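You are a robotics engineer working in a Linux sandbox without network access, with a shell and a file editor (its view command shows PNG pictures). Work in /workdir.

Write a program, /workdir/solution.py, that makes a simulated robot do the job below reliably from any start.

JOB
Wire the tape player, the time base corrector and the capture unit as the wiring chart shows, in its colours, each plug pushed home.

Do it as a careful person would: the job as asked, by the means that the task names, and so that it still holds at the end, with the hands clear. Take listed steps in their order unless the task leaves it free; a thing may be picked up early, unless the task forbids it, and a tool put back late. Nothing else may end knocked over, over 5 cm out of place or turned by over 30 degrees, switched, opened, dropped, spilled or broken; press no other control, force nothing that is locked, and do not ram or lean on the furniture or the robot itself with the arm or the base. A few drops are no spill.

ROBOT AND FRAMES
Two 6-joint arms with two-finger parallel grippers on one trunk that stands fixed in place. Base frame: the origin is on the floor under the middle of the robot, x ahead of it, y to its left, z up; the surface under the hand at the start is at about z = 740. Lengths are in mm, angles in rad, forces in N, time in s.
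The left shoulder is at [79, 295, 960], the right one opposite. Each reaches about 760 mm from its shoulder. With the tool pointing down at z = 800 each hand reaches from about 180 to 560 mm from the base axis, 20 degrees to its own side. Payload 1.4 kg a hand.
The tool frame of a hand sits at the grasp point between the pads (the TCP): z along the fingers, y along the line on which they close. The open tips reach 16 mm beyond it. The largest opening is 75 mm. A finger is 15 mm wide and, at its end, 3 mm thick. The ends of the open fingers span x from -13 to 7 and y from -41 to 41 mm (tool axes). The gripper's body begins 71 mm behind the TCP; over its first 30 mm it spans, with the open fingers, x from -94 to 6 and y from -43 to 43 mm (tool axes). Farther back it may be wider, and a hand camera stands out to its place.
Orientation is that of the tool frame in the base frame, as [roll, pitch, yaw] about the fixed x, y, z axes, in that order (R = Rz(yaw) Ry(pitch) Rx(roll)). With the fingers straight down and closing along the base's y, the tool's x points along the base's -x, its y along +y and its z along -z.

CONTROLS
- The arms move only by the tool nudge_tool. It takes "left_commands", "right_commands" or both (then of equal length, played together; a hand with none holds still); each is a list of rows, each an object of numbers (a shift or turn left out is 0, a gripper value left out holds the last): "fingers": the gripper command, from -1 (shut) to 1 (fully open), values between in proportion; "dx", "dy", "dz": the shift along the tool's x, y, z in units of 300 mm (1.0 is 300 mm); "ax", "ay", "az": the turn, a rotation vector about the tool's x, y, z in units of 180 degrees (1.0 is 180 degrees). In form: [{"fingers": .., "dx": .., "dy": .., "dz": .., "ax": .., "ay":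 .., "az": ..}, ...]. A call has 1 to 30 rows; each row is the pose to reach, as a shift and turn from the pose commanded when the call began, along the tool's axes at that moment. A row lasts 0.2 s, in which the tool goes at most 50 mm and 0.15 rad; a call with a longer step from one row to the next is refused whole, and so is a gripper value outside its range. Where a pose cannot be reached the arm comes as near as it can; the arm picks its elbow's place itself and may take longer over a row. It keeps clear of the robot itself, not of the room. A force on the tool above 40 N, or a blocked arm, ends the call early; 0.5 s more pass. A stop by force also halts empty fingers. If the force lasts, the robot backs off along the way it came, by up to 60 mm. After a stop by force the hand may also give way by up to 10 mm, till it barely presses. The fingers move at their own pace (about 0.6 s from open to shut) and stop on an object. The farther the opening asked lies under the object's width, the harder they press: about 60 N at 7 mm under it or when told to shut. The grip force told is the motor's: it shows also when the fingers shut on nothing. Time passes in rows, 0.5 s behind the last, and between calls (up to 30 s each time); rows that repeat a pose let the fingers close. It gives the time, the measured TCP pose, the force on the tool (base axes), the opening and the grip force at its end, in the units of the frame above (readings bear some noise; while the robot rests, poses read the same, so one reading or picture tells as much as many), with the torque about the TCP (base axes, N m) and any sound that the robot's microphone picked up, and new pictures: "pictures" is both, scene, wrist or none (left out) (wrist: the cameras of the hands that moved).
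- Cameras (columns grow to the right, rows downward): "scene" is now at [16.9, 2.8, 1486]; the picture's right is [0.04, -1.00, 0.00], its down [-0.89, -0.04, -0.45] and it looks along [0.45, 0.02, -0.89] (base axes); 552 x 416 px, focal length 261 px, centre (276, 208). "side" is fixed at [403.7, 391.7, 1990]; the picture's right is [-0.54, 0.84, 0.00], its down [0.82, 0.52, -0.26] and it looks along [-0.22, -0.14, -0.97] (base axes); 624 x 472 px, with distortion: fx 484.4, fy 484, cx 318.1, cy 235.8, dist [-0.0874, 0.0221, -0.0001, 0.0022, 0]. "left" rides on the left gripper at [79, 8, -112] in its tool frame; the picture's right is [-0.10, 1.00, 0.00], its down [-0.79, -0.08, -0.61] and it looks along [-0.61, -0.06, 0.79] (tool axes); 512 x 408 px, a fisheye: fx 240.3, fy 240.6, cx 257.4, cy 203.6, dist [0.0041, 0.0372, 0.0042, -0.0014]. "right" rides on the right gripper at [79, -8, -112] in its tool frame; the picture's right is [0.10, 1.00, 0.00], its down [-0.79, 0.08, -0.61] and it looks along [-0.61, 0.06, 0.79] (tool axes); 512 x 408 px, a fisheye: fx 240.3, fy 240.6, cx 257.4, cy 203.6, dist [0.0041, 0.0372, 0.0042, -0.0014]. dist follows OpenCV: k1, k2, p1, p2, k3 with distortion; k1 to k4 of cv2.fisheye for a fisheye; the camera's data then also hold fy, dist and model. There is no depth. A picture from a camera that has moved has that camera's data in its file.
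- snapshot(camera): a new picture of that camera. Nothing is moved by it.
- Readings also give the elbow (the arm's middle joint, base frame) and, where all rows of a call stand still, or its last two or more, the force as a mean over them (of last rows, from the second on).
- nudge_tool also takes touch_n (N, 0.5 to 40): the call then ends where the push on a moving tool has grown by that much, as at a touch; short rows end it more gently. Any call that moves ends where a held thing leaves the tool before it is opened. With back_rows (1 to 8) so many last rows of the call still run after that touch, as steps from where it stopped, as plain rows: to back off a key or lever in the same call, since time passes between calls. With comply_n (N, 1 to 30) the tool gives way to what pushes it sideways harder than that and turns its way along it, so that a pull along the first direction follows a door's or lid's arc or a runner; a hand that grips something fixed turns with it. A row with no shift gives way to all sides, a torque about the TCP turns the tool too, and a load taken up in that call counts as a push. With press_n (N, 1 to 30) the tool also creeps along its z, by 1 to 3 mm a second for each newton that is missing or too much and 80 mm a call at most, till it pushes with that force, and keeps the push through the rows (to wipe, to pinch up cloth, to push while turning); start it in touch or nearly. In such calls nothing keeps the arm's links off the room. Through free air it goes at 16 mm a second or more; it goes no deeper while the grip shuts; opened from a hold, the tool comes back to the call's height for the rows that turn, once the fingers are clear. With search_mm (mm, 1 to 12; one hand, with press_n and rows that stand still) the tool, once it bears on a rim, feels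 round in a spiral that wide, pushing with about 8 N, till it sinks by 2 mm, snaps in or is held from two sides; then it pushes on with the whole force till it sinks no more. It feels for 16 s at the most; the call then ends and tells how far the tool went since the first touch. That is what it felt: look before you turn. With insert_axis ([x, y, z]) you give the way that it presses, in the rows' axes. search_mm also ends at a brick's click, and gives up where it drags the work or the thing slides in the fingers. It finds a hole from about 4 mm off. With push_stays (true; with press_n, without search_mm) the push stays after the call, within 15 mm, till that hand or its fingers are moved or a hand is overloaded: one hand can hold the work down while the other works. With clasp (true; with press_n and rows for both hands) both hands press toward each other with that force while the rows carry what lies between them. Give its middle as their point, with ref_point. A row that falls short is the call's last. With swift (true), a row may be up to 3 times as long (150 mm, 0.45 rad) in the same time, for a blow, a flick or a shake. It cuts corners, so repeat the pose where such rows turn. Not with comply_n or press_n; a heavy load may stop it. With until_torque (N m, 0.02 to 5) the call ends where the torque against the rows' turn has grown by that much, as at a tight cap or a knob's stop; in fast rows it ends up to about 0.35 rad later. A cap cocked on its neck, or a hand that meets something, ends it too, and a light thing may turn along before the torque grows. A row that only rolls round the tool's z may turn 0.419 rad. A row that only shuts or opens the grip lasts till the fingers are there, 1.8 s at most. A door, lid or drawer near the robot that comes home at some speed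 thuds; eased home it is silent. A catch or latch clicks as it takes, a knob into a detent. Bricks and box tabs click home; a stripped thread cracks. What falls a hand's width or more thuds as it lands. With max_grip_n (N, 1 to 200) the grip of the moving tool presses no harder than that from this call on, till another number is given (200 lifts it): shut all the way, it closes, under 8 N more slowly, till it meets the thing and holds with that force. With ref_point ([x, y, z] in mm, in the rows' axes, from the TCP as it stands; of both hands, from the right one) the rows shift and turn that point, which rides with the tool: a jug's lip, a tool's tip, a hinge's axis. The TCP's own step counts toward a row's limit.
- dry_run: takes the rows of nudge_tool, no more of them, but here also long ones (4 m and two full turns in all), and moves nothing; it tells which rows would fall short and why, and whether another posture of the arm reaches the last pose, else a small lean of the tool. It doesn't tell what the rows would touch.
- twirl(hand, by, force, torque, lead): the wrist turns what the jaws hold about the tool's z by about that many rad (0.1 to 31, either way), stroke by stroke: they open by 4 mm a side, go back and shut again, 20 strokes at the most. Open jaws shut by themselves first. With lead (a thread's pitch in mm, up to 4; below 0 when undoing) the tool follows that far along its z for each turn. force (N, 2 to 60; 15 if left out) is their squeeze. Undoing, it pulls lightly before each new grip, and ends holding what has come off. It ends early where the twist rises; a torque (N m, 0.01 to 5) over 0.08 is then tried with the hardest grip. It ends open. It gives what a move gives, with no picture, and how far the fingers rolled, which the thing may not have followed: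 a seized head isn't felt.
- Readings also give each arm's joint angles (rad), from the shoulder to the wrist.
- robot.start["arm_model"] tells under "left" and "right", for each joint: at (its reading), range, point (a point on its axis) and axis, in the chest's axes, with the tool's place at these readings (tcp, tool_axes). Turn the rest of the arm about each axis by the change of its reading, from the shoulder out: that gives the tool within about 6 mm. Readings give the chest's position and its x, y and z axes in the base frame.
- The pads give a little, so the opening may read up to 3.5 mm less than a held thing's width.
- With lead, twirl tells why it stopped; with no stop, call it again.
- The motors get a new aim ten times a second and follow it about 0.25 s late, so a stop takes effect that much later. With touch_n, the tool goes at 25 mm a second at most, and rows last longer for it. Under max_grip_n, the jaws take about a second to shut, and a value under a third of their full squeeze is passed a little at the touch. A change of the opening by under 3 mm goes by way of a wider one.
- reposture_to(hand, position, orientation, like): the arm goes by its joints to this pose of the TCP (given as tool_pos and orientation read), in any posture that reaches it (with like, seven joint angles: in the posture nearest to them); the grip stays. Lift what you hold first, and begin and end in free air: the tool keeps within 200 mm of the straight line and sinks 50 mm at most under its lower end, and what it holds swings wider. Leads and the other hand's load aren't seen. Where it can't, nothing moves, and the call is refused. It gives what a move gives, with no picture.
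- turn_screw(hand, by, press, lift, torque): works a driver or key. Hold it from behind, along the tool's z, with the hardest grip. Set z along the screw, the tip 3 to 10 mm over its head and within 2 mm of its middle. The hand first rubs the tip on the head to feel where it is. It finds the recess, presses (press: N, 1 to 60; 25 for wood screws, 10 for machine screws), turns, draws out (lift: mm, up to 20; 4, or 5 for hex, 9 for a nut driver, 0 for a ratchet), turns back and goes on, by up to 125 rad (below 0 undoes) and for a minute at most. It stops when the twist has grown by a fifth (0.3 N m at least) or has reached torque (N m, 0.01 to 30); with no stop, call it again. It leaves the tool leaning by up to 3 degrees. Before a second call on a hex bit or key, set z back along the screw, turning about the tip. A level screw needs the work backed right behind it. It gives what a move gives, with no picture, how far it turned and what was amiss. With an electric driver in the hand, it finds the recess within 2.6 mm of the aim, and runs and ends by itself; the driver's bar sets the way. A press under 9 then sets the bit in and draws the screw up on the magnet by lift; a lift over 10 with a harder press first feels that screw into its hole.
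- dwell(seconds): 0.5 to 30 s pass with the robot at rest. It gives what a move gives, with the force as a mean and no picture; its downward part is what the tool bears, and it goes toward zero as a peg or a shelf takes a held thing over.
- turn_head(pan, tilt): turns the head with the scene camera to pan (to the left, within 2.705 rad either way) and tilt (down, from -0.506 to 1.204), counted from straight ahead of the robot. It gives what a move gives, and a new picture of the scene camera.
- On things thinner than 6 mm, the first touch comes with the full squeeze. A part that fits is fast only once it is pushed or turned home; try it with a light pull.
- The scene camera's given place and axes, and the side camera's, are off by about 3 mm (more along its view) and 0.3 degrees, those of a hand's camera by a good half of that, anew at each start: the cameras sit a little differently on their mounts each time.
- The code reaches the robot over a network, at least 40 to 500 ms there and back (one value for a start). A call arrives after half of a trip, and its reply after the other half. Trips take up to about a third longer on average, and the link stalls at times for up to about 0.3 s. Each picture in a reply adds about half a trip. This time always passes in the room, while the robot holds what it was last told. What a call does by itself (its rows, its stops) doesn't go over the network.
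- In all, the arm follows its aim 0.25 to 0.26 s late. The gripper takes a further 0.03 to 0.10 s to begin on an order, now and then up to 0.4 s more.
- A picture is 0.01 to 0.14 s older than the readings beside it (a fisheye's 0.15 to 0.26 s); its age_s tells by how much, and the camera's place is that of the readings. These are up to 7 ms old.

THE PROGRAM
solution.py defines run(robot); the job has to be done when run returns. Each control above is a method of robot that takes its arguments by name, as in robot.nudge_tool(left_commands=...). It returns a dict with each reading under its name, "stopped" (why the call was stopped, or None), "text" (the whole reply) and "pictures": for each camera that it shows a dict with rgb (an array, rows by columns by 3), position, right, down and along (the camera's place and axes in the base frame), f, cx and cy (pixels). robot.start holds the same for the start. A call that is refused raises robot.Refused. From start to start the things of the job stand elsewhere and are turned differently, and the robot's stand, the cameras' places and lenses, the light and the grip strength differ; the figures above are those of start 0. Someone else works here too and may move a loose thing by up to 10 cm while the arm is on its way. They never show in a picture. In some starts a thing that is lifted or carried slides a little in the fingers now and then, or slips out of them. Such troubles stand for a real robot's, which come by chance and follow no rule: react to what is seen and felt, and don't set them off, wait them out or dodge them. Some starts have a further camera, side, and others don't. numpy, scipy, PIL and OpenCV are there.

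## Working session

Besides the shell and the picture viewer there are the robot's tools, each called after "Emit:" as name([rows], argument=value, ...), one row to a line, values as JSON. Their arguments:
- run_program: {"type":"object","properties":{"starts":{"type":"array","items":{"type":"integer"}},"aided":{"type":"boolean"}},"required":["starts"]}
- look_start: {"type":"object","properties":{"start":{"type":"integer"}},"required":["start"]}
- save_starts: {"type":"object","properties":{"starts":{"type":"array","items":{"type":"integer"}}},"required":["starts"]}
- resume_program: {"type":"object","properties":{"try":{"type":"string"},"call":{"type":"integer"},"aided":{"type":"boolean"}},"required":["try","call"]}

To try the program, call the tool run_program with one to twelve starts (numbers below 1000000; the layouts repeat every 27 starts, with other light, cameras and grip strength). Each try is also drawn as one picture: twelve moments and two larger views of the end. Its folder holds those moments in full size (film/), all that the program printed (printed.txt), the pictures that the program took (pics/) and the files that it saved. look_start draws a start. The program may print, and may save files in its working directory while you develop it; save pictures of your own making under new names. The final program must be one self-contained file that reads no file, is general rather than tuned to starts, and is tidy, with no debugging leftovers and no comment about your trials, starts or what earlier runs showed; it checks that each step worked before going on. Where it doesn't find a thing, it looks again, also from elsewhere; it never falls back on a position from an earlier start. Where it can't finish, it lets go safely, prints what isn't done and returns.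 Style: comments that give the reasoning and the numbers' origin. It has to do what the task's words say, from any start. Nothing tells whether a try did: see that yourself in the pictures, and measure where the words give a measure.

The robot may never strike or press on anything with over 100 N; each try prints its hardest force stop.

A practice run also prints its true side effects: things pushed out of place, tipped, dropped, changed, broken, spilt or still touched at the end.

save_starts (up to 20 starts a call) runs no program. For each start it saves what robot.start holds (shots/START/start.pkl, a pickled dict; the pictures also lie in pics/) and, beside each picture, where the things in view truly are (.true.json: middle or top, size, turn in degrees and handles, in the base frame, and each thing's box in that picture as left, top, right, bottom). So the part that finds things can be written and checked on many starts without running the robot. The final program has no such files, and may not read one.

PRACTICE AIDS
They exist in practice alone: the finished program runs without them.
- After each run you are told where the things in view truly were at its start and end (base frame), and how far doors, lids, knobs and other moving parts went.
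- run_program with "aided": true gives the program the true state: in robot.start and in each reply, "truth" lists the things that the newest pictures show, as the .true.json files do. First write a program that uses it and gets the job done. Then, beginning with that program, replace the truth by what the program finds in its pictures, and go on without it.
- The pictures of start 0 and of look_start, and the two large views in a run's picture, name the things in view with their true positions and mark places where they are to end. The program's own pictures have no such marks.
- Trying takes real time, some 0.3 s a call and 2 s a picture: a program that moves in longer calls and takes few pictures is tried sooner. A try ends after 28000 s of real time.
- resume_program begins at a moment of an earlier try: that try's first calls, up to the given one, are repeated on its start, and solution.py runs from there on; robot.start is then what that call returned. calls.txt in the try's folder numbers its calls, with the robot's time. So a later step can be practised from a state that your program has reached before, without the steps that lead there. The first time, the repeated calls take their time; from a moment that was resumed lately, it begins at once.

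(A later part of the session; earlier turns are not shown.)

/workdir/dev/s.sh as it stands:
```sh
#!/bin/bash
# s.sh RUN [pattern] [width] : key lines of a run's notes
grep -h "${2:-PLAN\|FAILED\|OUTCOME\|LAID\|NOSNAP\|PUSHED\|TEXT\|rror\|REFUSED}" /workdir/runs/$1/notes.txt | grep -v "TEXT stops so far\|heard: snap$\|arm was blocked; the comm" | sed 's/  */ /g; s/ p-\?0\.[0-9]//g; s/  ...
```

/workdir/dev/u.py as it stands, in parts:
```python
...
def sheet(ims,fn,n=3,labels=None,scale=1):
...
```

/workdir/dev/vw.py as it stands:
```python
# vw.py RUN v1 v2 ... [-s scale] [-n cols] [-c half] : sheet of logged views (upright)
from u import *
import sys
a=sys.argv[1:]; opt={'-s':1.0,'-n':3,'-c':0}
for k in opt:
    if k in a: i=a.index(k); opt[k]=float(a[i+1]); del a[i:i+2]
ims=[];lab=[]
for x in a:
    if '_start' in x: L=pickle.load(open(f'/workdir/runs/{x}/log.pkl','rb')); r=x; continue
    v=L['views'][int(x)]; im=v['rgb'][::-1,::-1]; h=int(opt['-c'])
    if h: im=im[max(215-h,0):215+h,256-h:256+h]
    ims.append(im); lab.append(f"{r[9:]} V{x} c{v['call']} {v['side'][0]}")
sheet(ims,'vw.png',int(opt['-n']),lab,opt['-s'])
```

```bash
cd /workdir/dev; cat u.py devlog.py build.py ex.py; ./s.sh 016_start6; echo; ./s.sh 016_start2 | head -60
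```

```text
import pickle,cv2,numpy as np,glob,json,os
def log(run): return pickle.load(open(glob.glob(f'/workdir/runs/{run}*/log.pkl')[0],'rb'))
def sheet(ims,fn,n=3,labels=None,scale=1):
    out=[]
    for i,im in enumerate(ims):
        im=np.ascontiguousarray(im[:,:,::-1]).copy()
        if scale!=1: im=cv2.resize(im,None,fx=scale,fy=scale,interpolation=cv2.INTER_CUBIC if scale>1 else cv2.INTER_AREA)
        if labels: cv2.putText(im,str(labels[i]),(5,18),0,0.55,(0,0,255),2)
        out.append(im)
    H=max(i.shape[0] for i in out); W=max(i.shape[1] for i in out)
    out=[cv2.copyMakeBorder(i,0,H-i.shape[0],0,W-i.shape[1],0) for i in out]
    while len(out)%n: out.append(out[0]*0)
    cv2.imwrite('/workdir/dev/v/'+fn,np.vstack([np.hstack(out[i:i+n]) for i in range(0,len(out),n)]))
from scipy.spatial.transform import Rotation as Ro
from scipy.optimize import least_squares
np.set_printoptions(suppress=True,linewidth=170,precision=2)
def camR(p): return Ro.from_matrix(np.array([p['right'],p['down'],p['along']]).T).as_matrix()
def projc(p,c):
    if p.get('model')=='fisheye':
        r=np.hypot(c[...,0],c[...,1])+1e-9; th=np.arctan2(r,c[...,2]); k=p['dist']
        d=th*(1+k[0]*th**2+k[1]*th**4+k[2]*th**6+k[3]*th**8)
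        return np.stack([p['cx']+p['f']*d*c[...,0]/r,p['cy']+p['fy']*d*c[...,1]/r],-1)
    x=c[...,0]/c[...,2]; y=c[...,1]/c[...,2]
    if 'dist' in p:
        k1,k2,p1,p2,k3=p['dist']; r2=x*x+y*y; g=1+k1*r2+k2*r2**2+k3*r2**3
        x,y=x*g+2*p1*x*y+p2*(r2+2*x*x),y*g+p1*(r2+2*y*y)+2*p2*x*y
    return np.stack([p['cx']+p['f']*x,p['cy']+p.get('fy',p['f'])*y],-1)
def proj(p,X,R=None,t=None):
    R=camR(p) if R is None else R; t=p['position'] if t is None else t
    return projc(p,(np.asarray(X,float)-t)@R)
def rect(p,o,a,b,ra,rb,s,R=None,t=None):
    A,B=np.meshgrid(np.arange(*ra,s),np.arange(*rb,s))
    X=np.array(o)+A[...,None]*np.array(a)+B[...,None]*np.array(b)
    u=proj(p,X,R,t).astype(np.float32)
    return cv2.remap(p['rgb'],u[...,0],u[...,1],cv2.INTER_CUBIC)
def truth0(st):
    seen={}
    for f in glob.glob(f'/workdir/shots/{st%27}/pics/*.true.json'):
        for t in json.load(open(f))['things']: seen[(t['name'],tuple(t['centre']))]=t
    return list(seen.values())
def plugs0(st):
    out=[]
    for t in truth0(st):
        if 'plug' in t['name']:
            c=np.array(t['centre']); a=np.radians(t['yaw']+90); d=np.array([np.cos(a),np.sin(a),0]); d*=np.sign(d[1]*c[1]); out.append((t['name'].split()[0],c,d))
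    return out
def LOG(run): return pickle.load(open(sorted(glob.glob(f'/workdir/runs/{run}*/log.pkl'))[0],'rb'))
class views:
    def __init__(s,L): s.L=L['views']
    def __len__(s): return len(s.L)
    def __getitem__(s,i):
        import sol
        v=sol.View.__new__(sol.View); v.__dict__.update(s.L[i]); v.free=v.outside_hand()
        v.smooth=np.dstack([cv2.GaussianBlur(v.rgb.astype(np.float32),(0,0),0.6),v.free]); return v
def outline(v,plug,half=45,scale=4,c=None):
    c=v.pixels(plug.middle) if c is None else c; g=(np.arange(2*half*scale)+.5)/scale-half
    U=np.stack(np.meshgrid(g+c[0],g+c[1]),-1).astype(np.float32)
    im=cv2.remap(v.rgb,U[...,0],U[...,1],cv2.INTER_CUBIC); im=(255*(im/255)**.7).astype(np.uint8)
    sh,_=plug.cover(v.eye,v.rays(U.reshape(-1,2)),.05/240); lab=np.where(sh.max(0)>.5,sh.argmax(0),9).reshape(U.shape[:2]).astype(np.uint8)
    e=(lab!=np.roll(lab,1,0))|(lab!=np.roll(lab,1,1)); im[e]=(0,255,0); return im


import pickle as _pickle, traceback as _tb, copy as _copy
_LOG = dict(calls=[], views=[], notes=[], pic=0)
np.set_printoptions(suppress=True, linewidth=200, precision=2)
def note(*a, view=None):
    t = [c for c in _LOG['calls'] if 'time_s' in c[2]]
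    s = f"[{len(_LOG['calls'])} {t[-1][2]['time_s'] if t else 0:.0f}s] " + ' '.join(f'{x:.2f}' if isinstance(x, float) else str(x) for x in a)
    if view is not None:
        s += f" V{len(_LOG['views'])}"; view.n = len(_LOG['views']); view.call = len(_LOG['calls'])
        _LOG['views'].append({k: _copy.deepcopy(v) for k, v in view.__dict__.items() if k not in ('arm', 'smooth', 'free')} | dict(side=view.arm.side))
    _LOG['notes'].append(s)
class _Rob:
    def __init__(s, r): s._r = r; s.start = r.start; s.Refused = r.Refused
    def __getattr__(s, name):
        def f(**k):
            r = getattr(s._r, name)(**k)
            _LOG['calls'].append((name, k, {a: b for a, b in dict(r).items() if a != 'pictures'}))
            for l in r.get('text', '').splitlines():
                if not l.startswith(('time_s', 'left_', 'right_', 'chest', 'head pan', 'left joints', 'right joints', 'truth', 'stops so far')) and name != 'snapshot': note('   TEXT', l[:300])
            return r
        return f
def logged(run):
    def wrapped(robot):
        try: run(_Rob(robot))
        except SystemExit: pass
        except BaseException:
            note(_tb.format_exc()); print(_tb.format_exc()[-150:])
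        finally:
            _LOG['start'] = {a: b for a, b in dict(robot.start).items() if a != 'pictures'}
            open('notes.txt', 'w').write('\n'.join(_LOG['notes']) + '\n'); _pickle.dump(_LOG, open('log.pkl', 'wb'))
    return wrapped
import sys,glob,os
# build.py [--final] [extra files...]: parts + extra -> solution.py ; also dev/sol.py (with DEV lines)
final='--final' in sys.argv; extra=[a for a in sys.argv[1:] if not a.startswith('--')]
src=''.join(open(f).read() for f in sorted(glob.glob('/workdir/dev/parts/*.py')))
if final:
    src=''.join(l for l in src.splitlines(True) if not l.rstrip().endswith('#DEV'))
else:
    src=src+open('/workdir/dev/devlog.py').read()
    open('/workdir/dev/sol.py','w').write(src)
    src+=''.join(open(f).read() for f in extra)+'\nrun = logged(run)\n'
if '--lib' not in sys.argv: open('/workdir/solution.py','w').write(src)
# ex.py RUN : extract every direct pick's views and outcome to a small file
from u import *
import re,sys
num=lambda s:[float(x) for x in re.findall(r'-?\d+\.?\d*',s)]
out=[]
for d in sorted(glob.glob(f'/workdir/runs/{sys.argv[1]}_*')):
    L=pickle.load(open(d+'/log.pkl','rb')); st=int(d.split('start')[1]); cur=None; k=0
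    for l in L['notes']:
        if '] low <' in l: low=num(l.split('<')[1])
        if '] HELD' in l:
            i,prior,held=L['held'][k]; k+=1
            cur=dict(st=st,call=int(num(l)[0]),low=low,held=held,prior=prior,ends=[],views=L['views'][i-2:i+4],i=i)
        if cur and ('] HOME' in l or '] NOSNAP' in l): cur['ends'].append(num(l.split('panel')[1])[:2])
        if cur and '] OUTCOME' in l: cur['o']=l.split()[-1]; cur['so']=l.split()[-2]; out.append(cur); cur=None
    del L
pickle.dump(out,open(f'picks{sys.argv[1]}.pkl','wb')); print(len(out))
[8 22s] PLAN 5 <Y [442 216] h103 s0.87> [91 92] left [-25 35 0] 11.50 <Y [468 -16.7] h0.4> 0.00
[20 50s] LAID <Y [470 -16.7 749] h0.3> 12.50
[28 71s] PLAN 5 <Y [473 -10] h7.1 s0.95> [327 50] right [0 35 0] 7.50
[56 123s] OUTCOME 5 home
[64 143s] PLAN 3 <Y [450 59.1] h78.6 s0.93> [248 82] left [-12 35 0] 7.50
[91 194s] OUTCOME 3 home
[98 211s] PLAN 4 <Y [403 -316] h-98.0 s0.87> [646 135] right [0 35 0] 7.50
[108 238s] TEXT heard: thud
[122 259s] OUTCOME 4 home
[128 272s] PLAN 6 <Y [374 -176] h-76.3 s0.84> [506 159] right [0 35 0] 7.50
[151 317s] OUTCOME 6 home
[156 327s] PLAN 1 <R [439 -144] h-89.1 s0.92> [474 95] left [6 35 0] 7.50
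[189 393s] NOSNAP panel 2.3 end 3.7 [1.18 3.33 -3.06]
[207 424s] NOSNAP panel 2.6 end 3.3 [2.74 3.07 -4.54]
[222 450s] OUTCOME 1 home
[228 465s] PLAN 8 <R [324 85.3] h-126 s0.91> [242 217] left [0 35 0] 11.50 <R [375 -159] h0.1> 0.00
[241 504s] LAID <R [376 -158 746] h0.5> 12.40
[248 523s] PLAN 8 <R [373 -143] h-40.6 s0.90> [469 153] right [0 35 0] 7.50
[279 579s] OUTCOME 8 home
[300 636s] PLAN 7 <W [500 169] h-119 s0.76> [159 40] left [20 15 28] 44.00 <W [374 -19.6] h0.1> 0.05
[304 653s] PICK FAILED gone
[323 705s] PLAN 7 <W [638 392] h24.3 s0.74> [-79 -115] left [-25 35 0] 11.50 <W [374 -159] h0.1> 0.00
[327 722s] PICK FAILED gone
[345 769s] PLAN 7 <W [501 169] h-122 s0.74> [158 39] left [-12 -8 0] 44.00 <W [374 120] h45.1> 0.00
[349 789s] PICK FAILED gone
[368 843s] PLAN 7 <W [504 -93.3] h-73.8 s0.72> [422 27] left [-20 35 28] -12.00 <W [405 -159] h0.1> 0.00
[375 870s] PICK FAILED gone
[398 937s] PLAN 7 <W [506 59.7] h-89.2 s0.75> [270 28] left [0 -8 15] 11.50 <W [375 -99.4] h45.1> 0.00
[402 955s] PICK FAILED gone
[421 1008s] PLAN 7 <W [505 -208] h-73.9 s0.71> [537 26] left [-20 35 28] -12.00 <W [405 -159] h0.1> 0.00
[425 1031s] PICK FAILED failed
[446 1094s] PLAN 7 <W [506 70.8] h-77.6 s0.72> [258 26] left [160 -8 -28] -12.00 <W [375 -19.5] h25.1> 0.04
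[450 1111s] PICK FAILED gone
[469 1163s] PLAN 7 <W [511 71.4] h-69.2 s0.72> [257 19] left [-20 35 28] -12.00 <W [375 -19.5] h0.1> 0.04
[487 1210s] PICK FAILED failed
[506 1261s] PLAN 7 <W [507 -93.8] h-76.6 s0.72> [423 25] right [180 -8 -15] -12.00 <W [405 -179] h-44.9> 0.00
[509 1280s] PICK FAILED gone
[530 1338s] PLAN 7 <W [487 108] h-0.8 s0.73> [210 36] left [0 35 0] 11.50 <W [405 -139] h0.1> 0.00
[539 1364s] PICK FAILED gone
[557 1411s] PLAN 7 <W [539 196] h5.3 s0.74> [120 -16] left [0 35 -28] -12.00 <W [375 -159] h0.1> 0.00
[565 1433s] TEXT stopped in row 8 (left hand): the force on the tool passed its limit at 43 N (the readings are from after the stop); the commanded po
[570 1441s] PICK FAILED failed
[588 1487s] PLAN 7 <W [485 104] h-2.4 s0.75> [214 38] left [-12 35 0] 11.50 <W [375 -159] h0.0> 0.00
[592 1503s] PICK FAILED gone
[610 1550s] PLAN 0 <W [645 418] h22.5 s0.75> [-105 -121] left [-20 35 15] 11.50 <W [405 240] h0.0> 0.00
[614 1566s] PICK FAILED gone
[632 1610s] PLAN 0 <W [501 169] h-123 s0.74> [157 40] left [0 -8 0] 44.00 <W [375 240] h0.0> 0.00
[636 1626s] PICK FAILED gone
[655 1676s] PLAN 0 <W [606 393] h-12.6 s0.74> [-73 -83] left [12 35 0] -12.00 <W [405 240] h0.0> 0.00
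[659 1696s] PICK FAILED gone
[677 1743s] PLAN 0 <W [508 176] h104 s0.73> [130 30] left [-20 15 -15] 11.50 <W [405 240] h0.0> 0.00
[681 1761s] PICK FAILED gone
[700 1812s] PLAN 0 <W [533 236] h7.3 s0.77> [80 -10] left [-20 35 15] -12.00 <W [405 240] h0.0> 0.00
[704 1827s] PICK FAILED gone
[722 1874s] PLAN 0 <W [486 106] h-2.1 s0.75> [211 37] left [0 35 0] 7.50
[726 1889s] PICK FAILED gone
[744 1937s] PLAN 0 <W [501 169] h-119 s0.76> [158 39] left [20 35 28] -12.00 <W [405 240] h0.0> 0.00
[761 1980s] PICK FAILED failed
[780 2032s] PLAN 0 <W [540 194] h11.2 s0.74> [121 -16] left [0 35 -28] -12.00 <W [405 240] h0.0> 0.00
[798 2071s] TEXT stopped in row 1 (left hand): the force on the tool passed its limit at 40 N (the readings are from after the stop); the commanded po
[803 2081s] LAID <W [406 238 749] h-0.3 p-5.6> 13.60
[826 2136s] PLAN 0 <W [606 395] h-20.5 s0.74> [-74 -82] left [25 35 0] -12.00 <W [405 240] h0.0> 0.00
[830 2155s] PICK FAILED gone
[848 2202s] PLAN 0 <W [503 169] h-123 s0.74> [158 39] left [0 -8 0] 44.00 <W [375 239] h-0.0> 0.00
[852 2220s] PICK FAILED gone
[871 2270s] PLAN 0 <W [638 392] h24.8 s0.74> [-80 -113] left [-25 35 0] 11.50 <W [405 239] h-0.0> 0.00
[875 2288s] PICK FAILED gone
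[893 2333s] PLAN 0 <W [489 108] h-7.2 s0.72> [210 34] left [0 35 0] 7.50
[900 2355s] PICK FAILED gone
[932 2436s] PLAN 7 <W [605 391] h-14.0 s0.74> [-71 -82] left [12 35 0] -12.00 <W [375 -160] h-0.0> 0.00
[936 2456s] PICK FAILED gone
[954 2500s] PLAN 7 <W [505 -92.7] h-76.2 s0.71> [421 27] left [-20 35 28] -12.00 <W [375 -160] h-0.0> 0.00
[974 2544s] PICK FAILED failed
[997 2610s] PLAN 7 <W [502 169] h-122 s0.74> [158 39] left [-12 -8 0] 44.00 <W [375 119] h45.0> 0.00
[1001 2628s] PICK FAILED gone
[1020 2679s] PLAN 7 <W [488 108] h-4.9 s0.74> [210 35] left [0 35 0] 11.50 <W [405 -140] h-0.0> 0.00
[1030 2707s] PICK FAILED gone
[1048 2754s] PLAN 7 <W [612 397] h22.1 s0.74> [-84 -87] left [-25 35 0] -12.00 <W [375 -160] h-0.0> 0.00
[1052 2770s] PICK FAILED gone
[1070 2816s] PLAN 7 <W [505 -93] h-74.6 s0.73> [422 27] left [-20 35 28] -12.00 <W [375 -160] h-0.0> 0.00
[1087 2856s] PICK FAILED failed
[1110 2922s] PLAN 7 <W [500 169] h-118 s0.75> [158 40] left [20 35 28] -12.00 <W [375 -20.2] h-0.0> 0.04
[1127 2962s] PICK FAILED failed
[1146 3012s] PLAN 7 <W [540 198 747] h6.5 s0.73> [118 -16] left [0 35 -28] -12.00 <W [375 -160] h-0.0> 0.00
[1159 3045s] TEXT stopped in row 1 (left hand): the force on the tool passed its limit at 40 N (the readings are from after the stop); the commanded p
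[1168 3064s] LAID <W [373 -156 736] h0.3 p-1.5> 15.10
[1194 3135s] PLAN 7 <W [506 -2.2] h-76.0 s0.72> [331 26] left [0 35 0] -12.00 <W [375 -160] h-0.1> 0.00
[1198 3154s] PICK FAILED failed
[1221 3221s] PLAN 7 <W [506 -94] h-77.1 s0.72> [423 26] right [180 -8 -15] -12.00 <W [405 -160] h-45.1> 0.00
[1224 3236s] PICK FAILED gone
[1245 3294s] PLAN 7 <W [509 -1.8] h-80.8 s0.71> [331 24] right [160 35 -28] 44.00 <W [405 -140] h-65.1> 0.00
[1248 3308s] PICK FAILED gone
[1269 3367s] PLAN 7 <W [540 196] h4.2 s0.73> [120 -17] left [0 35 -28] -12.00 <W [375 -160] h-0.1> 0.00
[1286 3405s] PICK FAILED failed
[1304 3451s] PLAN 0 <W [540 239] h-7.4 s0.74> [79 -16] left [0 35 28] -12.00 <W [405 239] h-0.1> 0.00
[1311 3470s] PICK FAILED gone
[1329 3516s] PLAN 0 <W [504 169] h-124 s0.73> [158 38] left [0 -8 0] 44.00 <W [375 239] h-0.1> 0.00
[1333 3533s] PICK FAILED gone
[1352 3584s] PLAN 0 <W [608 376] h23.0 s0.75> [-64 -83] left [-25 35 0] 44.00 <W [405 239] h-0.1> 0.00
[1356 3602s] PICK FAILED gone
[1374 3649s] PLAN 0 <W [506 -93.5] h-76.5 s0.73> [422 27] right [180 -8 -15] -12.00 <W [375 19.5] h-45.1> 0.00
[1377 3664s] PICK FAILED gone
[1398 3721s] PLAN 0 <W [608 394] h-21.7 s0.74> [-73 -83] left [25 35 0] -12.00 <W [405 239] h-0.1> 0.00
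[1402 3742s] PICK FAILED gone
[1420 3788s] PLAN 0 <W [503 168] h-126 s0.74> [158 39] left [0 -8 0] 44.00 <W [375 239] h-0.1> 0.00
[1424 3806s] PICK FAILED gone
[1443 3858s] PLAN 0 <W [540 197] h2.8 s0.74> [120 -16] left [20 35 -28] -12.00 <W [405 239] h-0.1> 0.00
[1460 3894s] PICK FAILED failed
[1478 3941s] PLAN 0 <W [540 197] h3.0 s0.76> [119 -16] left [20 35 -28] -12.00 <W [405 239] h-0.1> 0.00
[1491 3970s] TEXT stopped in row 1 (left hand): the force on the tool passed its limit at 40 N (the readings are from after the stop); the commanded p
[1495 3979s] LAID <W [406 238 748] h-0.2 p-9.0> 13.80
[1518 4031s] PLAN 0 <W [487 105] h-1.7 s0.72> [212 37] left [0 35 0] 7.50
[1525 4052s] PICK FAILED gone
[1543 4100s] PLAN 0 <W [645 414] h20.1 s0.74> [-101 -120] left [-20 35 15] 11.50 <W [406 239] h-0.1> 0.00
[1547 4117s] PICK FAILED gone
[1565 4162s] PLAN 0 <W [505 72.7] h-76.5 s0.74> [256 27] left [-20 35 28] -12.00 <W [406 239] h-0.1> 0.00
[1583 4207s] PICK FAILED failed
[1602 4254s] PLAN 0 <W [504 -93.6] h-74.6 s0.72> [422 28] left [-20 35 28] -12.00 <W [406 239] h-0.1> 0.00
[1621 4297s] PICK FAILED failed
[1653 4379s] PLAN 7 <W [541 198] h0.9 s0.75> [119 -17] left [20 35 -28] -12.00 <W [375 -160] h-0.1> 0.00
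[1670 4415s] PICK FAILED failed
[1688 4460s] PLAN 7 <W [539 236] h-1.9 s0.73> [81 -15] left [-20 35 28] -12.00 <W [375 -140] h-0.1> 0.00
[1696 4483s] PICK FAILED gone
[1714 4528s] PLAN 7 <W [501 -88.7] h-81.8 s0.72> [417 32] left [0 35 15] -12.00 <W [375 -100] h-0.1> 0.00
[1725 4559s] PICK FAILED gone
[1748 4625s] PLAN 7 <W [488 109] h-6.5 s0.73> [209 36] left [0 35 0] 11.50 <W [405 -141] h-0.1> 0.00
[1756 4648s] PICK FAILED gone
[1774 4694s] PLAN 7 <W [612 403] h15.6 s0.74> [-90 -87] left [-20 35 15] 44.00 <W [375 -141] h-0.1> 0.00
[1778 4710s] PICK FAILED gone
[1796 4757s] PLAN 7 <W [454 35.5] h-151 s0.71> [287 91] left [12 15 0] 11.50 <W [375 -20.9] h-0.1> 0.01
[1800 4776s] PICK FAILED gone
[1819 4828s] PLAN 7 <W [504 -94.3] h-75.3 s0.72> [423 28] left [-20 35 28] -12.00 <W [375 -160] h-0.1> 0.00
[1828 4855s] PICK FAILED gone
[1851 4919s] PLAN 7 <W [503 168] h-124 s0.71> [158 39] left [0 -8 0] 44.00 <W [375 119] h44.9> 0.00
[1855 4937s] PICK FAILED gone
[1874 4986s] PLAN 7 <W [608 392] h-14.0 s0.74> [-73 -83] left [12 35 0] -12.00 <W [375 -160] h-0.1> 0.00
[1878 5004s] PICK FAILED gone
[1896 5050s] PLAN 7 <W [502 168] h-124 s0.73> [158 40] left [20 15 28] 44.00 <W [375 -20.8] h-0.1> 0.04
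[1900 5067s] PICK FAILED gone
[1919 5117s] PLAN 7 <W [639 391] h24.2 s0.74> [-79 -113] left [-25 35 0] 11.50 <W [375 -160] h-0.1> 0.00
[1923 5135s] PICK FAILED gone
[1941 5179s] PLAN 7 <W [506 75.5] h-89.9 s0.73> [253 29] left [0 35 28] -12.00 <W [375 -20.8] h-0.1> 0.02
[1949 5203s] PICK FAILED gone
[1968 5253s] PLAN 0 <W [535 173] h-19.5 s0.75> [147 -10] left [20 35 -15] -12.00 <W [406 239] h-0.1> 0.00
[1976 5276s] TEXT stopped in row 6 (left hand): the force on the tool passed its limit at 40 N (the readings are from after the stop); the commanded p
[1981 5283s] PICK FAILED failed
[1999 5327s] PLAN 0 <W [505 -94.4] h-74.9 s0.73> [423 27] left [-20 35 28] -12.00 <W [406 239] h-0.1> 0.00
[2007 5354s] PICK FAILED gone
[2030 5419s] PLAN 0 <W [507 55.8] h-88.6 s0.74> [273 28] left [0 -8 28] 11.50 <W [406 239] h-0.1> 0.00
[2034 5434s] PICK FAILED gone
[2053 5485s] PLAN 0 <W [513 72.2] h-70.9 s0.72> [256 18] left [-20 35 28] -12.00 <W [406 239] h-0.1> 0.00
[2060 5510s] PICK FAILED gone
[2079 5561s] PLAN 0 <W [450 42.9] h157 s0.71> [270 96] left [192 15 0] 11.50 <W [406 239] h64.9> 0.00
[2086 5586s] PICK FAILED gone
[2104 5632s] PLAN 0 <W [507 -93.6] h-76.9 s0.73> [422 26] right [180 -8 -15] -12.00 <W [375 39.3] h-45.1> 0.01
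[2107 5645s] PICK FAILED gone
[2128 5702s] PLAN 0 <W [273 181] h13.8 s0.71> [134 251] left [0 -8 0] 11.50 <W [406 239] h-0.1> 0.00
[2136 5726s] PICK FAILED gone
[2154 5771s] PLAN 0 <W [540 197] h3.5 s0.73> [119 -16] left [20 35 -28] -12.00 <W [406 239] h-0.1> 0.00
[2167 5800s] TEXT stopped in row 1 (left hand): the force on the tool passed its limit at 40 N (the readings are from after the stop); the commanded p
[2171 5809s] LAID <W [407 238 750] h-0.4 p-8.4> 12.90
[2194 5862s] PLAN 0 <W [607 395] h-23.2 s0.74> [-74 -82] left [25 35 0] -12.00 <W [406 239] h-0.1> 0.00
[2198 5881s] PICK FAILED gone
[2216 5925s] PLAN 0 <W [503 169] h-125 s0.73> [157 39] left [0 -8 0] 44.00 <W [376 239] h-0.1> 0.00
[2220 5945s] PICK FAILED gone
[2239 5995s] PLAN 0 <W [534 173] h-20.2 s0.73> [148 -9] left [20 35 -15] -12.00 <W [406 239] h-0.1> 0.00
[2252 6028s] TEXT stopped in row 1 (left hand): the force on the tool passed its limit at 40 N (the readings are from after the stop); the commanded p
[2261 6046s] LAID <W [409 237 749 ] h-0.4> 10.40
[2284 6101s] PLAN 0 <W [509 71.7] h-65.4 s0.72> [256 22] left [-12 35 0] -12.00 <W [406 239] h-0.1> 0.00
[2288 6117s] PICK FAILED gone

[8 24s] PLAN 5 <Y [431 304] h63.3 s0.90> [8 40] left [0 35 -15] 11.50 <Y [319 -17.4] h-64.5> 0.00
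[20 57s] LAID <Y [318 -16.7 748 ] h-64.7> 12.00
[28 78s] PLAN 5 <Y [319 -13.7] h-65.3 s0.89> [346 156] left [0 35 0] 7.50
[55 143s] OUTCOME 5 home
[60 154s] PLAN 3 <Y [371 261] h65.7 s0.92> [50 103] left [0 35 0] 7.50
[85 205s] OUTCOME 3 home
[92 223s] PLAN 4 <Y [403 -325] h-102 s0.92> [658 81] right [0 35 0] 7.50
[119 282s] OUTCOME 4 home
[125 296s] PLAN 6 <Y [336 -275] h-92.2 s0.94> [608 146] right [6 35 0] 7.50
[152 353s] OUTCOME 6 home
[157 363s] PLAN 1 <R [427 -216] h-96.3 s0.93> [549 55] left [0 35 28] 11.50 <R [374 241] h0.2> 0.00
[179 413s] PICK FAILED failed
[183 427s] PLAN 1 <R [427 -216] h-89.2 s0.92> [549 53] right [12 35 0] -12.00 <R [395 141] h0.2> 0.00
[197 462s] LAID <R [396 141 749] h0.2> 4.40
[204 482s] PLAN 1 <R [390 118] h28.8 s0.92> [197 80] left [0 35 0] 7.50
[229 534s] NOSNAP panel -1.1 end -0.6 [-0.54 -0.89 -1.17]
[245 564s] NOSNAP panel -1.0 end -0.9 [-0.88 -0.84 -2.23]
[260 593s] NOSNAP panel -0.9 end -0.8 [0.4 -1.02 2.96]
[276 624s] NOSNAP panel -1.0 end -1.0 [3.43 -1.24 -1.1 ]
[292 654s] NOSNAP panel -1.8 end -1.4 [-5.25 -1.59 -1.08]
[307 683s] NOSNAP panel -1.3 end -0.3 [1.24 -0.65 -6.05]
[308 685s] OUTCOME 1 missed
[313 694s] TEXT heard: thud, thud
[357 819s] PLAN 7 <W [240 296] h8.5 s0.84> [23 228] left [0 -8 0] 11.50 <W [350 -139] h65.1> 0.00
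[364 837s] TEXT heard: thud, thud
[367 843s] LAID <W [351 -140 748] h65.4> 12.60
[370 849s] TEXT heard: thud
[391 913s] PLAN 7 <W [449 5.6] h-95.0 s0.72> [327 32] right [180 35 -15] 44.00 <W [375 -119] h-64.9> 0.00
[394 926s] PICK FAILED gone
[415 987s] PLAN 7 <W [447 6.3] h-82.6 s0.73> [327 31] right [20 15 28] 44.00 <W [375 -159] h0.1> 0.01
[422 1007s] PICK FAILED gone
[443 1067s] PLAN 7 <W [453 68.6] h-84.8 s0.72> [264 26] left [0 35 15] -12.00 <W [350 80.5] h0.1> 0.00
[453 1095s] PICK FAILED gone
[472 1146s] PLAN 7 <W [578 383] h25.4 s0.75> [-67 -108] left [-25 35 0] 44.00 <W [350 -139] h0.1> 0.00
[476 1163s] PICK FAILED gone
[494 1208s] PLAN 7 <W [549 403] h-29.2 s0.73> [-76 -79] left [25 15 0] 11.50 <W [350 -99.7] h-24.9> 0.00
[498 1226s] PICK FAILED gone
[516 1272s] PLAN 7 <W [548 431] h3.9 s0.72> [-110 -79] left [0 15 15] -12.00 <W [350 -119] h0.0> 0.00
[519 1288s] PICK FAILED gone
[537 1336s] PLAN 7 <W [449 -90.7] h-76.3 s0.74> [423 28] left [-20 35 28] -12.00 <W [350 -159] h0.0> 0.00
[557 1381s] PICK FAILED failed
[580 1449s] PLAN 7 <W [479 281] h36.0 s0.72> [33 -8] left [0 35 -28] -12.00 <W [350 -160] h0.0> 0.00
[595 1487s] TEXT stopped in row 1 (left hand): the force on the tool passed its limit at 40 N (the readings are from after the stop); the commanded po
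[602 1505s] LAID <W [348 -160] h-0.3 p1.0> 4.80
[604 1507s] TEXT left hand out of reach, approached as far as the arm can: row 2 (row 2: the arm would meet the robot's body; short by 10.0 mm and 0.0
[607 1511s] TEXT left hand out of reach, approached as far as the arm can: row 1 (row 1: the arm would meet the robot's body; short by 15.0 mm and 0.0
[628 1575s] PLAN 7 <W [548 394] h-17.7 s0.72> [-70 -78] left [12 15 0] -12.00 <W [350 -119] h0.0> 0.00
[632 1592s] PICK FAILED gone
[650 1637s] PLAN 7 <W [452 -97.7] h-60.5 s0.75> [429 23] left [-20 35 15] -12.00 <W [350 -160] h0.0> 0.00
[669 1681s] PICK FAILED failed
[692 1748s] PLAN 7 <W [447 -94.6] h-74.1 s0.74> [427 30] right [0 15 28] 44.00 <W [350 -160] h-0.0> 0.00
[695 1757s] PICK FAILED gone
[716 1817s] PLAN 0 <W [448 -94.1] h-74.0 s0.73> [427 29] right [160 -8 -15] -12.00 <W [376 99.7] h-25.0> 0.00
[719 1829s] PICK FAILED gone
[740 1888s] PLAN 0 <W [551 404] h-26.7 s0.75> [-77 -80] left [25 15 0] 11.50 <W [351 239] h-0.0> 0.00
[744 1903s] PICK FAILED gone
[762 1950s] PLAN 0 <W [550 394] h-23.4 s0.73> [-69 -80] left [25 15 0] -12.00 <W [351 239] h-0.0> 0.00
[766 1968s] PICK FAILED gone
[784 2013s] PLAN 0 <W [449 -85.2] h-78.8 s0.74> [418 29] left [0 35 15] -12.00 <W [351 239] h-0.1> 0.00
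[801 2054s] PICK FAILED failed
```

```bash
cd /workdir/dev; for s in 0 1 4 7 8 9 10 11 12; do echo == $s; ./s.sh 016_start$s INSPECT | cut -c1-100 | awk '{printf "%s | ", $0} END {print ""}' | sed 's/INSPECT//g; s/ring//g; s/score//g; s/False/F/g; s/True/T/g'; done; ls /workdir/runs/016_start6 /workdir/runs/016_start6/film
```

```text
== 0
[535 1177s]  0 5  F  0.87 -2 -0.89 V91 | [535 1177s]  1 5  F  0.75 0 -0.77 V91 | [537 1182s]  3 8  F  0.89 -2 -1.36 V92 | [537 1182s]  4 8  F  0.71 -3 -1.74 V92 | [542 1197s]  5 6  F  0.89 1 -1.02 V93 | [542 1197s]  6 6  F  0.61 1 -1.33 V93 | [544 1201s]  7 4  F  0.78 -1 -0.29 V94 | [544 1201s]  8 4  F  0.74 1 -1.71 V94 | 
== 1
[531 1265s]  0 5  F  0.89 -3 -1.82 V106 | [531 1265s]  1 5  F  0.77 -2 -1.96 V106 | [533 1269s]  3 6  F  0.91 -2 -1.56 V107 | [533 1269s]  4 6  F  0.65 0 -2.15 V107 | [538 1286s]  5 6  F  0.88 -2 -1.29 V108 | [538 1286s]  6 6  F  0.69 1 -1.56 V108 | [540 1290s]  7 5  F  0.79 2 0.31 V109 | [540 1290s]  8 5  F  0.76 1 -1.38 V109 | 
== 4
[1082 2205s]  7 5  T  0.34 28 None V187 | [1148 2349s]  0 5  F  0.84 -2 -1.55 V199 | [1148 2349s]  1 5  F  0.75 -2 -1.95 V199 | [1150 2354s]  3 8  F  0.88 -1 -1.31 V200 | [1150 2354s]  4 8  F  0.59 -3 -1.43 V200 | [1155 2370s]  5 7  F  0.88 -2 -1.19 V201 | [1155 2370s]  6 7  F  0.50 2 -0.11 V201 | [1157 2374s]  8 5  F  0.78 1 -1.76 V202 | [1201 2478s]  0 5  F  0.87 -2 -1.41 V210 | [1201 2478s]  1 5  F  0.74 -2 -1.77 V210 | [1203 2482s]  3 8  F  0.88 -1 -1.28 V211 | [1203 2482s]  4 8  F  0.66 1 -1.27 V211 | [1208 2498s]  5 6  F  0.88 -2 -1.14 V212 | [1208 2498s]  6 6  F  0.50 2 0.02 V212 | [1210 2502s]  7 4  F  0.78 -1 -1.29 V213 | [1210 2502s]  8 4  F  0.75 2 -1.52 V213 | 
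== 7
[684 1362s]  0 5  F  0.76 4 4.32 V126 | [704 1393s]  0 5  F  0.82 -2 -2.03 V128 | [706 1396s]  0 5  F  0.88 -3 -1.65 V129 | [706 1396s]  1 5  F  0.78 -2 -2.12 V129 | [711 1411s]  3 8  F  0.90 -1 -1.40 V130 | [711 1411s]  4 8  T  -0.09 9 None V130 | [713 1415s]  5 7  F  0.88 -1 -0.84 V131 | [713 1415s]  6 7  F  0.80 1 0.57 V131 | [715 1418s]  7 5  F  0.77 -2 -1.34 V132 | [715 1418s]  8 5  F  0.74 -1 -1.22 V132 | [890 1753s]  4 8  T  -0.14 6 None V161 | [1069 2173s]  4 8  F  0.91 1 0.08 V208 | [1074 2187s]  0 5  F  0.89 -3 -1.99 V209 | [1074 2187s]  1 5  F  0.77 -3 -1.61 V209 | [1079 2202s]  3 8  F  0.88 -1 -0.35 V210 | [1079 2202s]  4 8  F  0.80 2 0.34 V210 | [1081 2206s]  5 6  F  0.88 -1 -0.69 V211 | [1081 2206s]  6 6  F  0.80 1 1.02 V211 | [1083 2210s]  7 4  F  0.79 -1 -1.28 V212 | [1083 2210s]  8 4  F  0.70 1 -1.25 V212 | 
== 8
[348 776s]  1 6  F  0.83 12 11.23 V69 | [365 802s]  1 6  F  0.79 -1 -1.23 V71 | [460 1001s]  7 5  T  0.82 11 12.27 V90 | [481 1036s]  7 5  F  0.75 -1 -0.90 V92 | [527 1135s]  0 5  F  0.85 -3 -1.90 V100 | [527 1135s]  1 5  F  0.77 -3 -1.73 V100 | [532 1150s]  3 8  F  0.87 -1 -0.38 V101 | [532 1150s]  4 8  F  0.83 -3 -1.79 V101 | [534 1154s]  5 6  F  0.87 -1 -0.16 V102 | [534 1154s]  6 6  F  0.77 1 -1.47 V102 | [536 1157s]  7 4  F  0.77 -2 -0.94 V103 | [536 1157s]  8 4  F  0.76 1 -1.20 V103 | 
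== 9
[319 645s]  1 6  T  0.83 19 18.69 V59 | [340 679s]  1 6  F  0.79 -1 -1.42 V61 | [506 1024s]  0 5  F  0.83 -2 -1.47 V91 | [506 1024s]  1 5  F  0.77 -2 -1.68 V91 | [508 1028s]  3 8  F  0.86 -2 -1.01 V92 | [508 1028s]  4 8  F  0.72 -3 -1.63 V92 | [513 1043s]  5 6  F  0.88 1 -0.26 V93 | [513 1043s]  6 6  F  0.73 -3 -1.07 V93 | [515 1046s]  7 5  F  0.77 1 -1.48 V94 | [515 1046s]  8 5  F  0.78 0 -1.67 V94 | 
== 10
[517 1028s]  1 6  T  -0.10 -2 None V91 | [588 1157s]  1 6  F  0.83 12 11.37 V103 | [605 1186s]  1 6  F  0.79 1 0.21 V105 | [720 1409s]  0 5  F  0.89 -2 -1.30 V127 | [720 1409s]  1 5  F  0.78 1 -0.03 V127 | [722 1412s]  3 8  F  0.90 -1 -0.86 V128 | [722 1412s]  4 8  F  0.80 1 -0.89 V128 | [727 1428s]  5 6  F  0.89 -2 -0.83 V129 | [727 1428s]  6 6  F  0.74 -3 -0.82 V129 | [729 1431s]  7 5  F  0.74 -1 -1.35 V130 | [729 1431s]  8 5  F  0.75 -1 -1.36 V130 | 
== 11
[1062 2040s]  0 5  F  0.85 -2 -0.46 V175 | [1062 2040s]  1 5  F  0.76 -3 -1.58 V175 | [1064 2044s]  3 8  F  0.89 -1 -0.84 V176 | [1064 2044s]  4 8  F  0.71 -3 -1.44 V176 | [1069 2059s]  5 6  F  0.88 -2 -0.85 V177 | [1069 2059s]  6 6  F  0.55 1 -1.50 V177 | [1071 2063s]  7 4  F  0.79 -1 -1.07 V178 | [1071 2063s]  8 4  F  0.76 2 -1.55 V178 | 
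== 12
[310 640s]  0 5  F  0.81 -2 -1.33 V62 | [310 640s]  1 5  F  0.72 -2 -1.68 V62 | [312 644s]  3 8  F  0.87 0 -1.38 V63 | [312 644s]  4 8  F  0.51 -3 -1.47 V63 | [317 659s]  5 6  F  0.89 -2 -1.05 V64 | [317 659s]  6 6  F  0.56 2 -1.57 V64 | [319 663s]  7 5  F  0.76 0 -1.28 V65 | [319 663s]  8 5  F  0.76 1 -0.78 V65 | 
/workdir/runs/016_start6:
calls.txt
film
film.png
log.pkl
notes.txt
pics
printed.txt
solution.py

/workdir/runs/016_start6/film:
00_0s.png
01_111s.png
02_235s.png
03_579s.png
04_1003s.png
05_1538s.png
06_2111s.png
07_2888s.png
08_3560s.png
09_4379s.png
10_5117s.png
11_6154s.png
```

```bash
cd /workdir/dev; grep -n " look " /workdir/runs/016_start6/notes.txt | head -32 | sed 's/^[0-9]*://' | awk '{printf "%s; ", $0}' | sed 's/  */ /g' | cut -c1-2200; python - <<'E'
from u import *
ims=[cv2.imread(f'/workdir/runs/016_start6/film/{f}')[:,:,::-1] for f in ['00_0s.png','01_111s.png','02_235s.png','03_579s.png']]
print(ims[0].shape)
sheet(ims,'f.png',2)
E
```

```text
[3 6s] look right 8 tcp [ 337.52 -116.91 908.05] V0; [6 17s] look left 14 tcp [340.19 122.72 905.56] V1; [8 22s] look left 6 tcp [408.68 300.45 900.98] V2; [11 32s] look left 7 tcp [438.4 222.55 851.4 ] V3; [13 35s] look left 0 tcp [440.09 222.98 782.83] V4; [18 46s] look left 11 tcp [472.95 -15.95 784.07] V5; [28 71s] look right 7 tcp [412.27 -50.48 906.1 ] V6; [30 80s] look right 14 tcp [473.06 -11.6 840.71] V7; [32 83s] look right 0 tcp [475.49 -9.1 781.79] V8; [40 95s] look right 0 tcp [480.38 -7.56 755.56] V9; [42 98s] look right 15 tcp [461.72 -9.9 801.97] V10; [44 100s] look right 13 tcp [481.16 -9.91 791.53] V11; [48 106s] look right 13 tcp [493.96 -12.51 787.15] V12; [64 143s] look left 11 tcp [443.9 74.45 900.39] V13; [67 154s] look left 5 tcp [449.35 60.49 852.64] V14; [69 156s] look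 left 0 tcp [447.67 61.86 781.64] V15; [73 162s] look left 0 tcp [450.94 61.29 754.24] V16; [76 168s] look left 11 tcp [457.74 156.3 796.46] V17; [78 171s] look left 9 tcp [475. 157.54 781.58] V18; [82 176s] look left 8 tcp [491.1 156.95 784.58] V19; [98 211s] look right 6 tcp [ 424.24 -201.47 910.85] V20; [101 223s] look right 0 tcp [ 403.29 -315.34 852.27] V21; [103 225s] look right 0 tcp [ 399.19 -318.76 781.64] V22; [106 229s] look right 0 tcp [ 401.11 -322.51 753.72] V23; [109 238s] look right 13 tcp [461.69 54.33 797.54] V24; [111 240s] look right 11 tcp [475.26 58.43 780.52] V25; [113 242s] look right 11 tcp [491.94 59.48 785.45] V26; [128 272s] look right 0 tcp [ 348.16 -323.24 899.47] V27; [131 282s] look right 6 tcp [ 377.53 -178.13 855.69] V28; [133 285s] look right 0 tcp [ 377.83 -173.09 781.11] V29; [136 289s] look right 0 tcp [ 378.62 -172.05 754.32] V30; [139 296s] look right 7 tcp [ 456.27 -110.29 793.47] V31; 
(400, 640, 3)
```

View /workdir/dev/v/f.png

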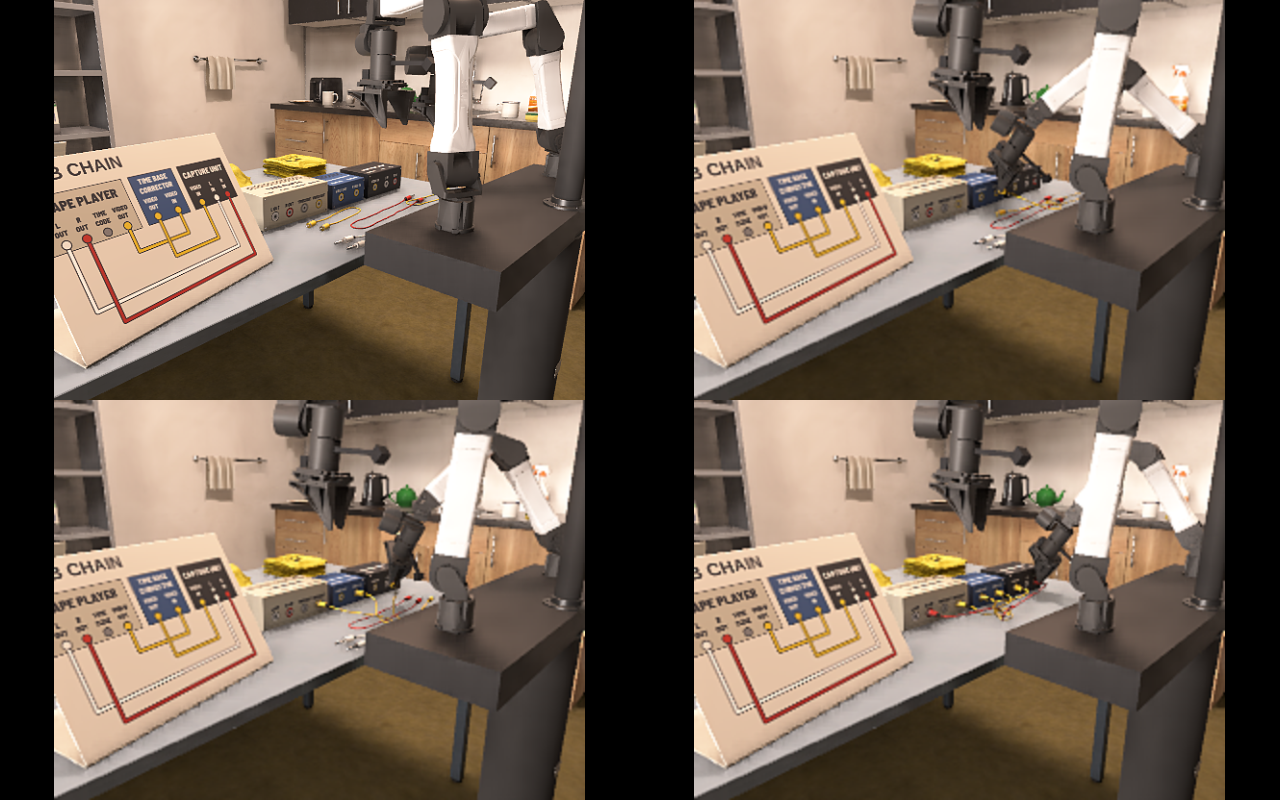

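```bash
cd /workdir/dev; grep " look " /workdir/runs/016_start6/notes.txt | sed -n 33,62p | awk '{printf "%s; ", $0}' | sed 's/  */ /g; s/look //g; s/tcp //g; s/\.[0-9]*//g' | cut -c1-2200; grep "thud" /workdir/runs/016_start6/notes.txt | head; python vw.py 016_start6 24 36 37 38 47 48 49 51 52 -s 0.8
```

```text
[141 298s] right 6 [ 475 -109 784] V32; [143 301s] right 7 [ 490 -108 785] V33; [156 327s] right 5 [ 413 -199 901] V34; [160 343s] left 5 [ 443 -145 861] V35; [167 354s] left 0 [ 441 -147 783] V36; [171 360s] left 0 [ 439 -143 757] V37; [174 367s] left 3 [437 265 797] V38; [176 369s] left 3 [455 264 784] V39; [179 372s] left 3 [472 266 784] V40; [192 396s] left 3 [459 265 782] V41; [197 403s] left 3 [471 266 781] V42; [210 428s] left 3 [460 267 786] V43; [212 430s] left 4 [474 267 788] V44; [228 465s] right 3 [ 391 -147 896] V45; [232 483s] left 0 [321 84 853] V46; [234 485s] left 0 [318 84 780] V47; [240 501s] left 4 [ 385 -155 792 ] V48; [248 523s] right 0 [ 381 -153 901] V49; [250 531s] right 4 [ 380 -139 857] V50; [252 533s] right 0 [ 374 -143 782 ] V51; [259 544s] right 0 [ 376 -145 754] V52; [261 548s] right 3 [ 434 -210 794] V53; [263 550s] right 3 [ 462 -218 784] V54; [266 554s] right 3 [ 472 -220 783] V55; [286 596s] left 0 [419 298 903] V56; [288 601s] left 0 [308 297 900] V57; [290 606s] left 3 [459 374 902] V58; [292 611s] left 4 [461 167 900] V59; [294 615s] left 0 [355 119 896] V60; [298 631s] right 4 [414 -43 904 ] V61; 
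[108 238s]    TEXT heard: thud
```

View /workdir/dev/v/vw.png

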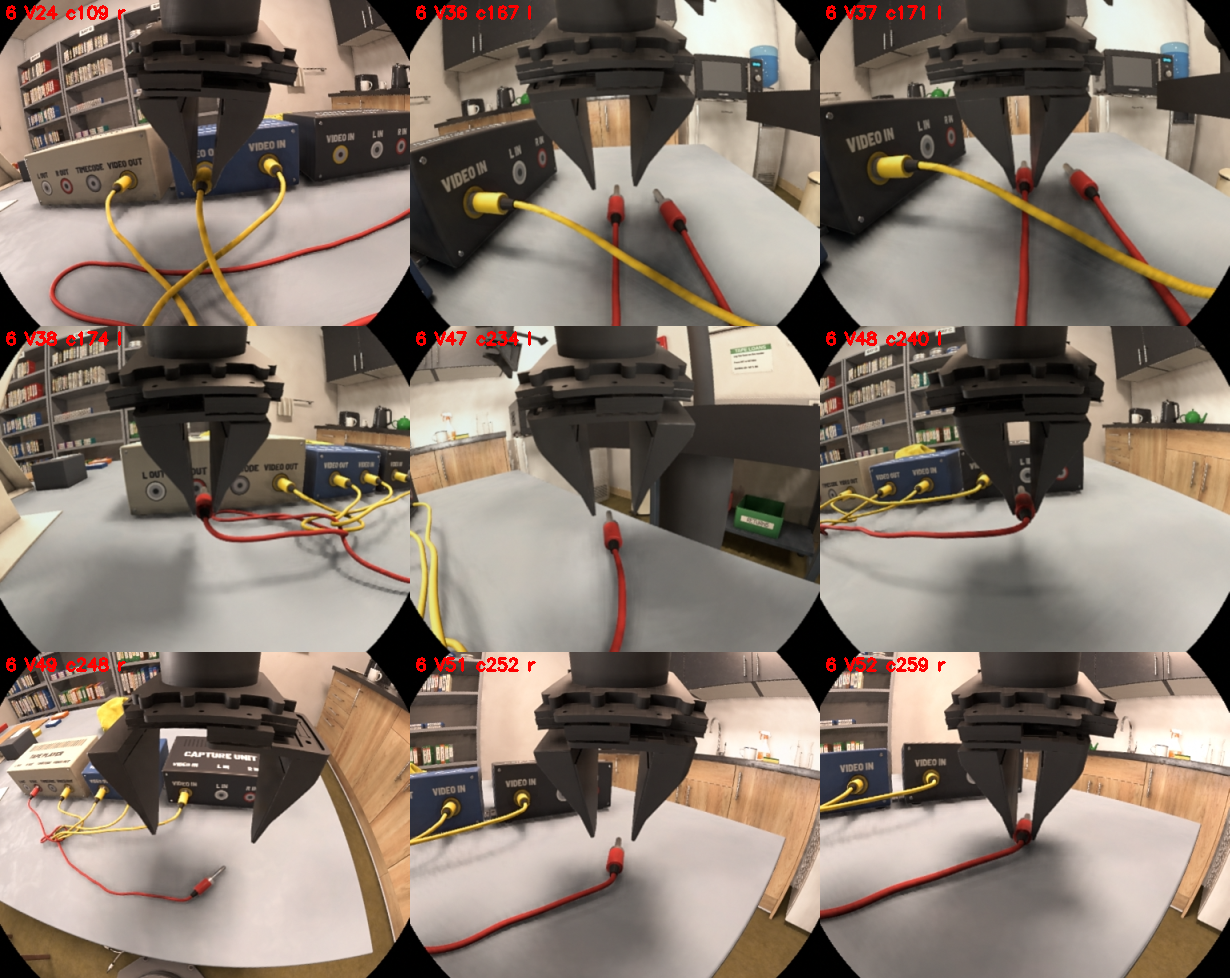

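```bash
cd /workdir/dev; python vw.py 016_start6 1 2 3 5 6 13 14 15 20 -s 0.8
```

```text
(no output)
```

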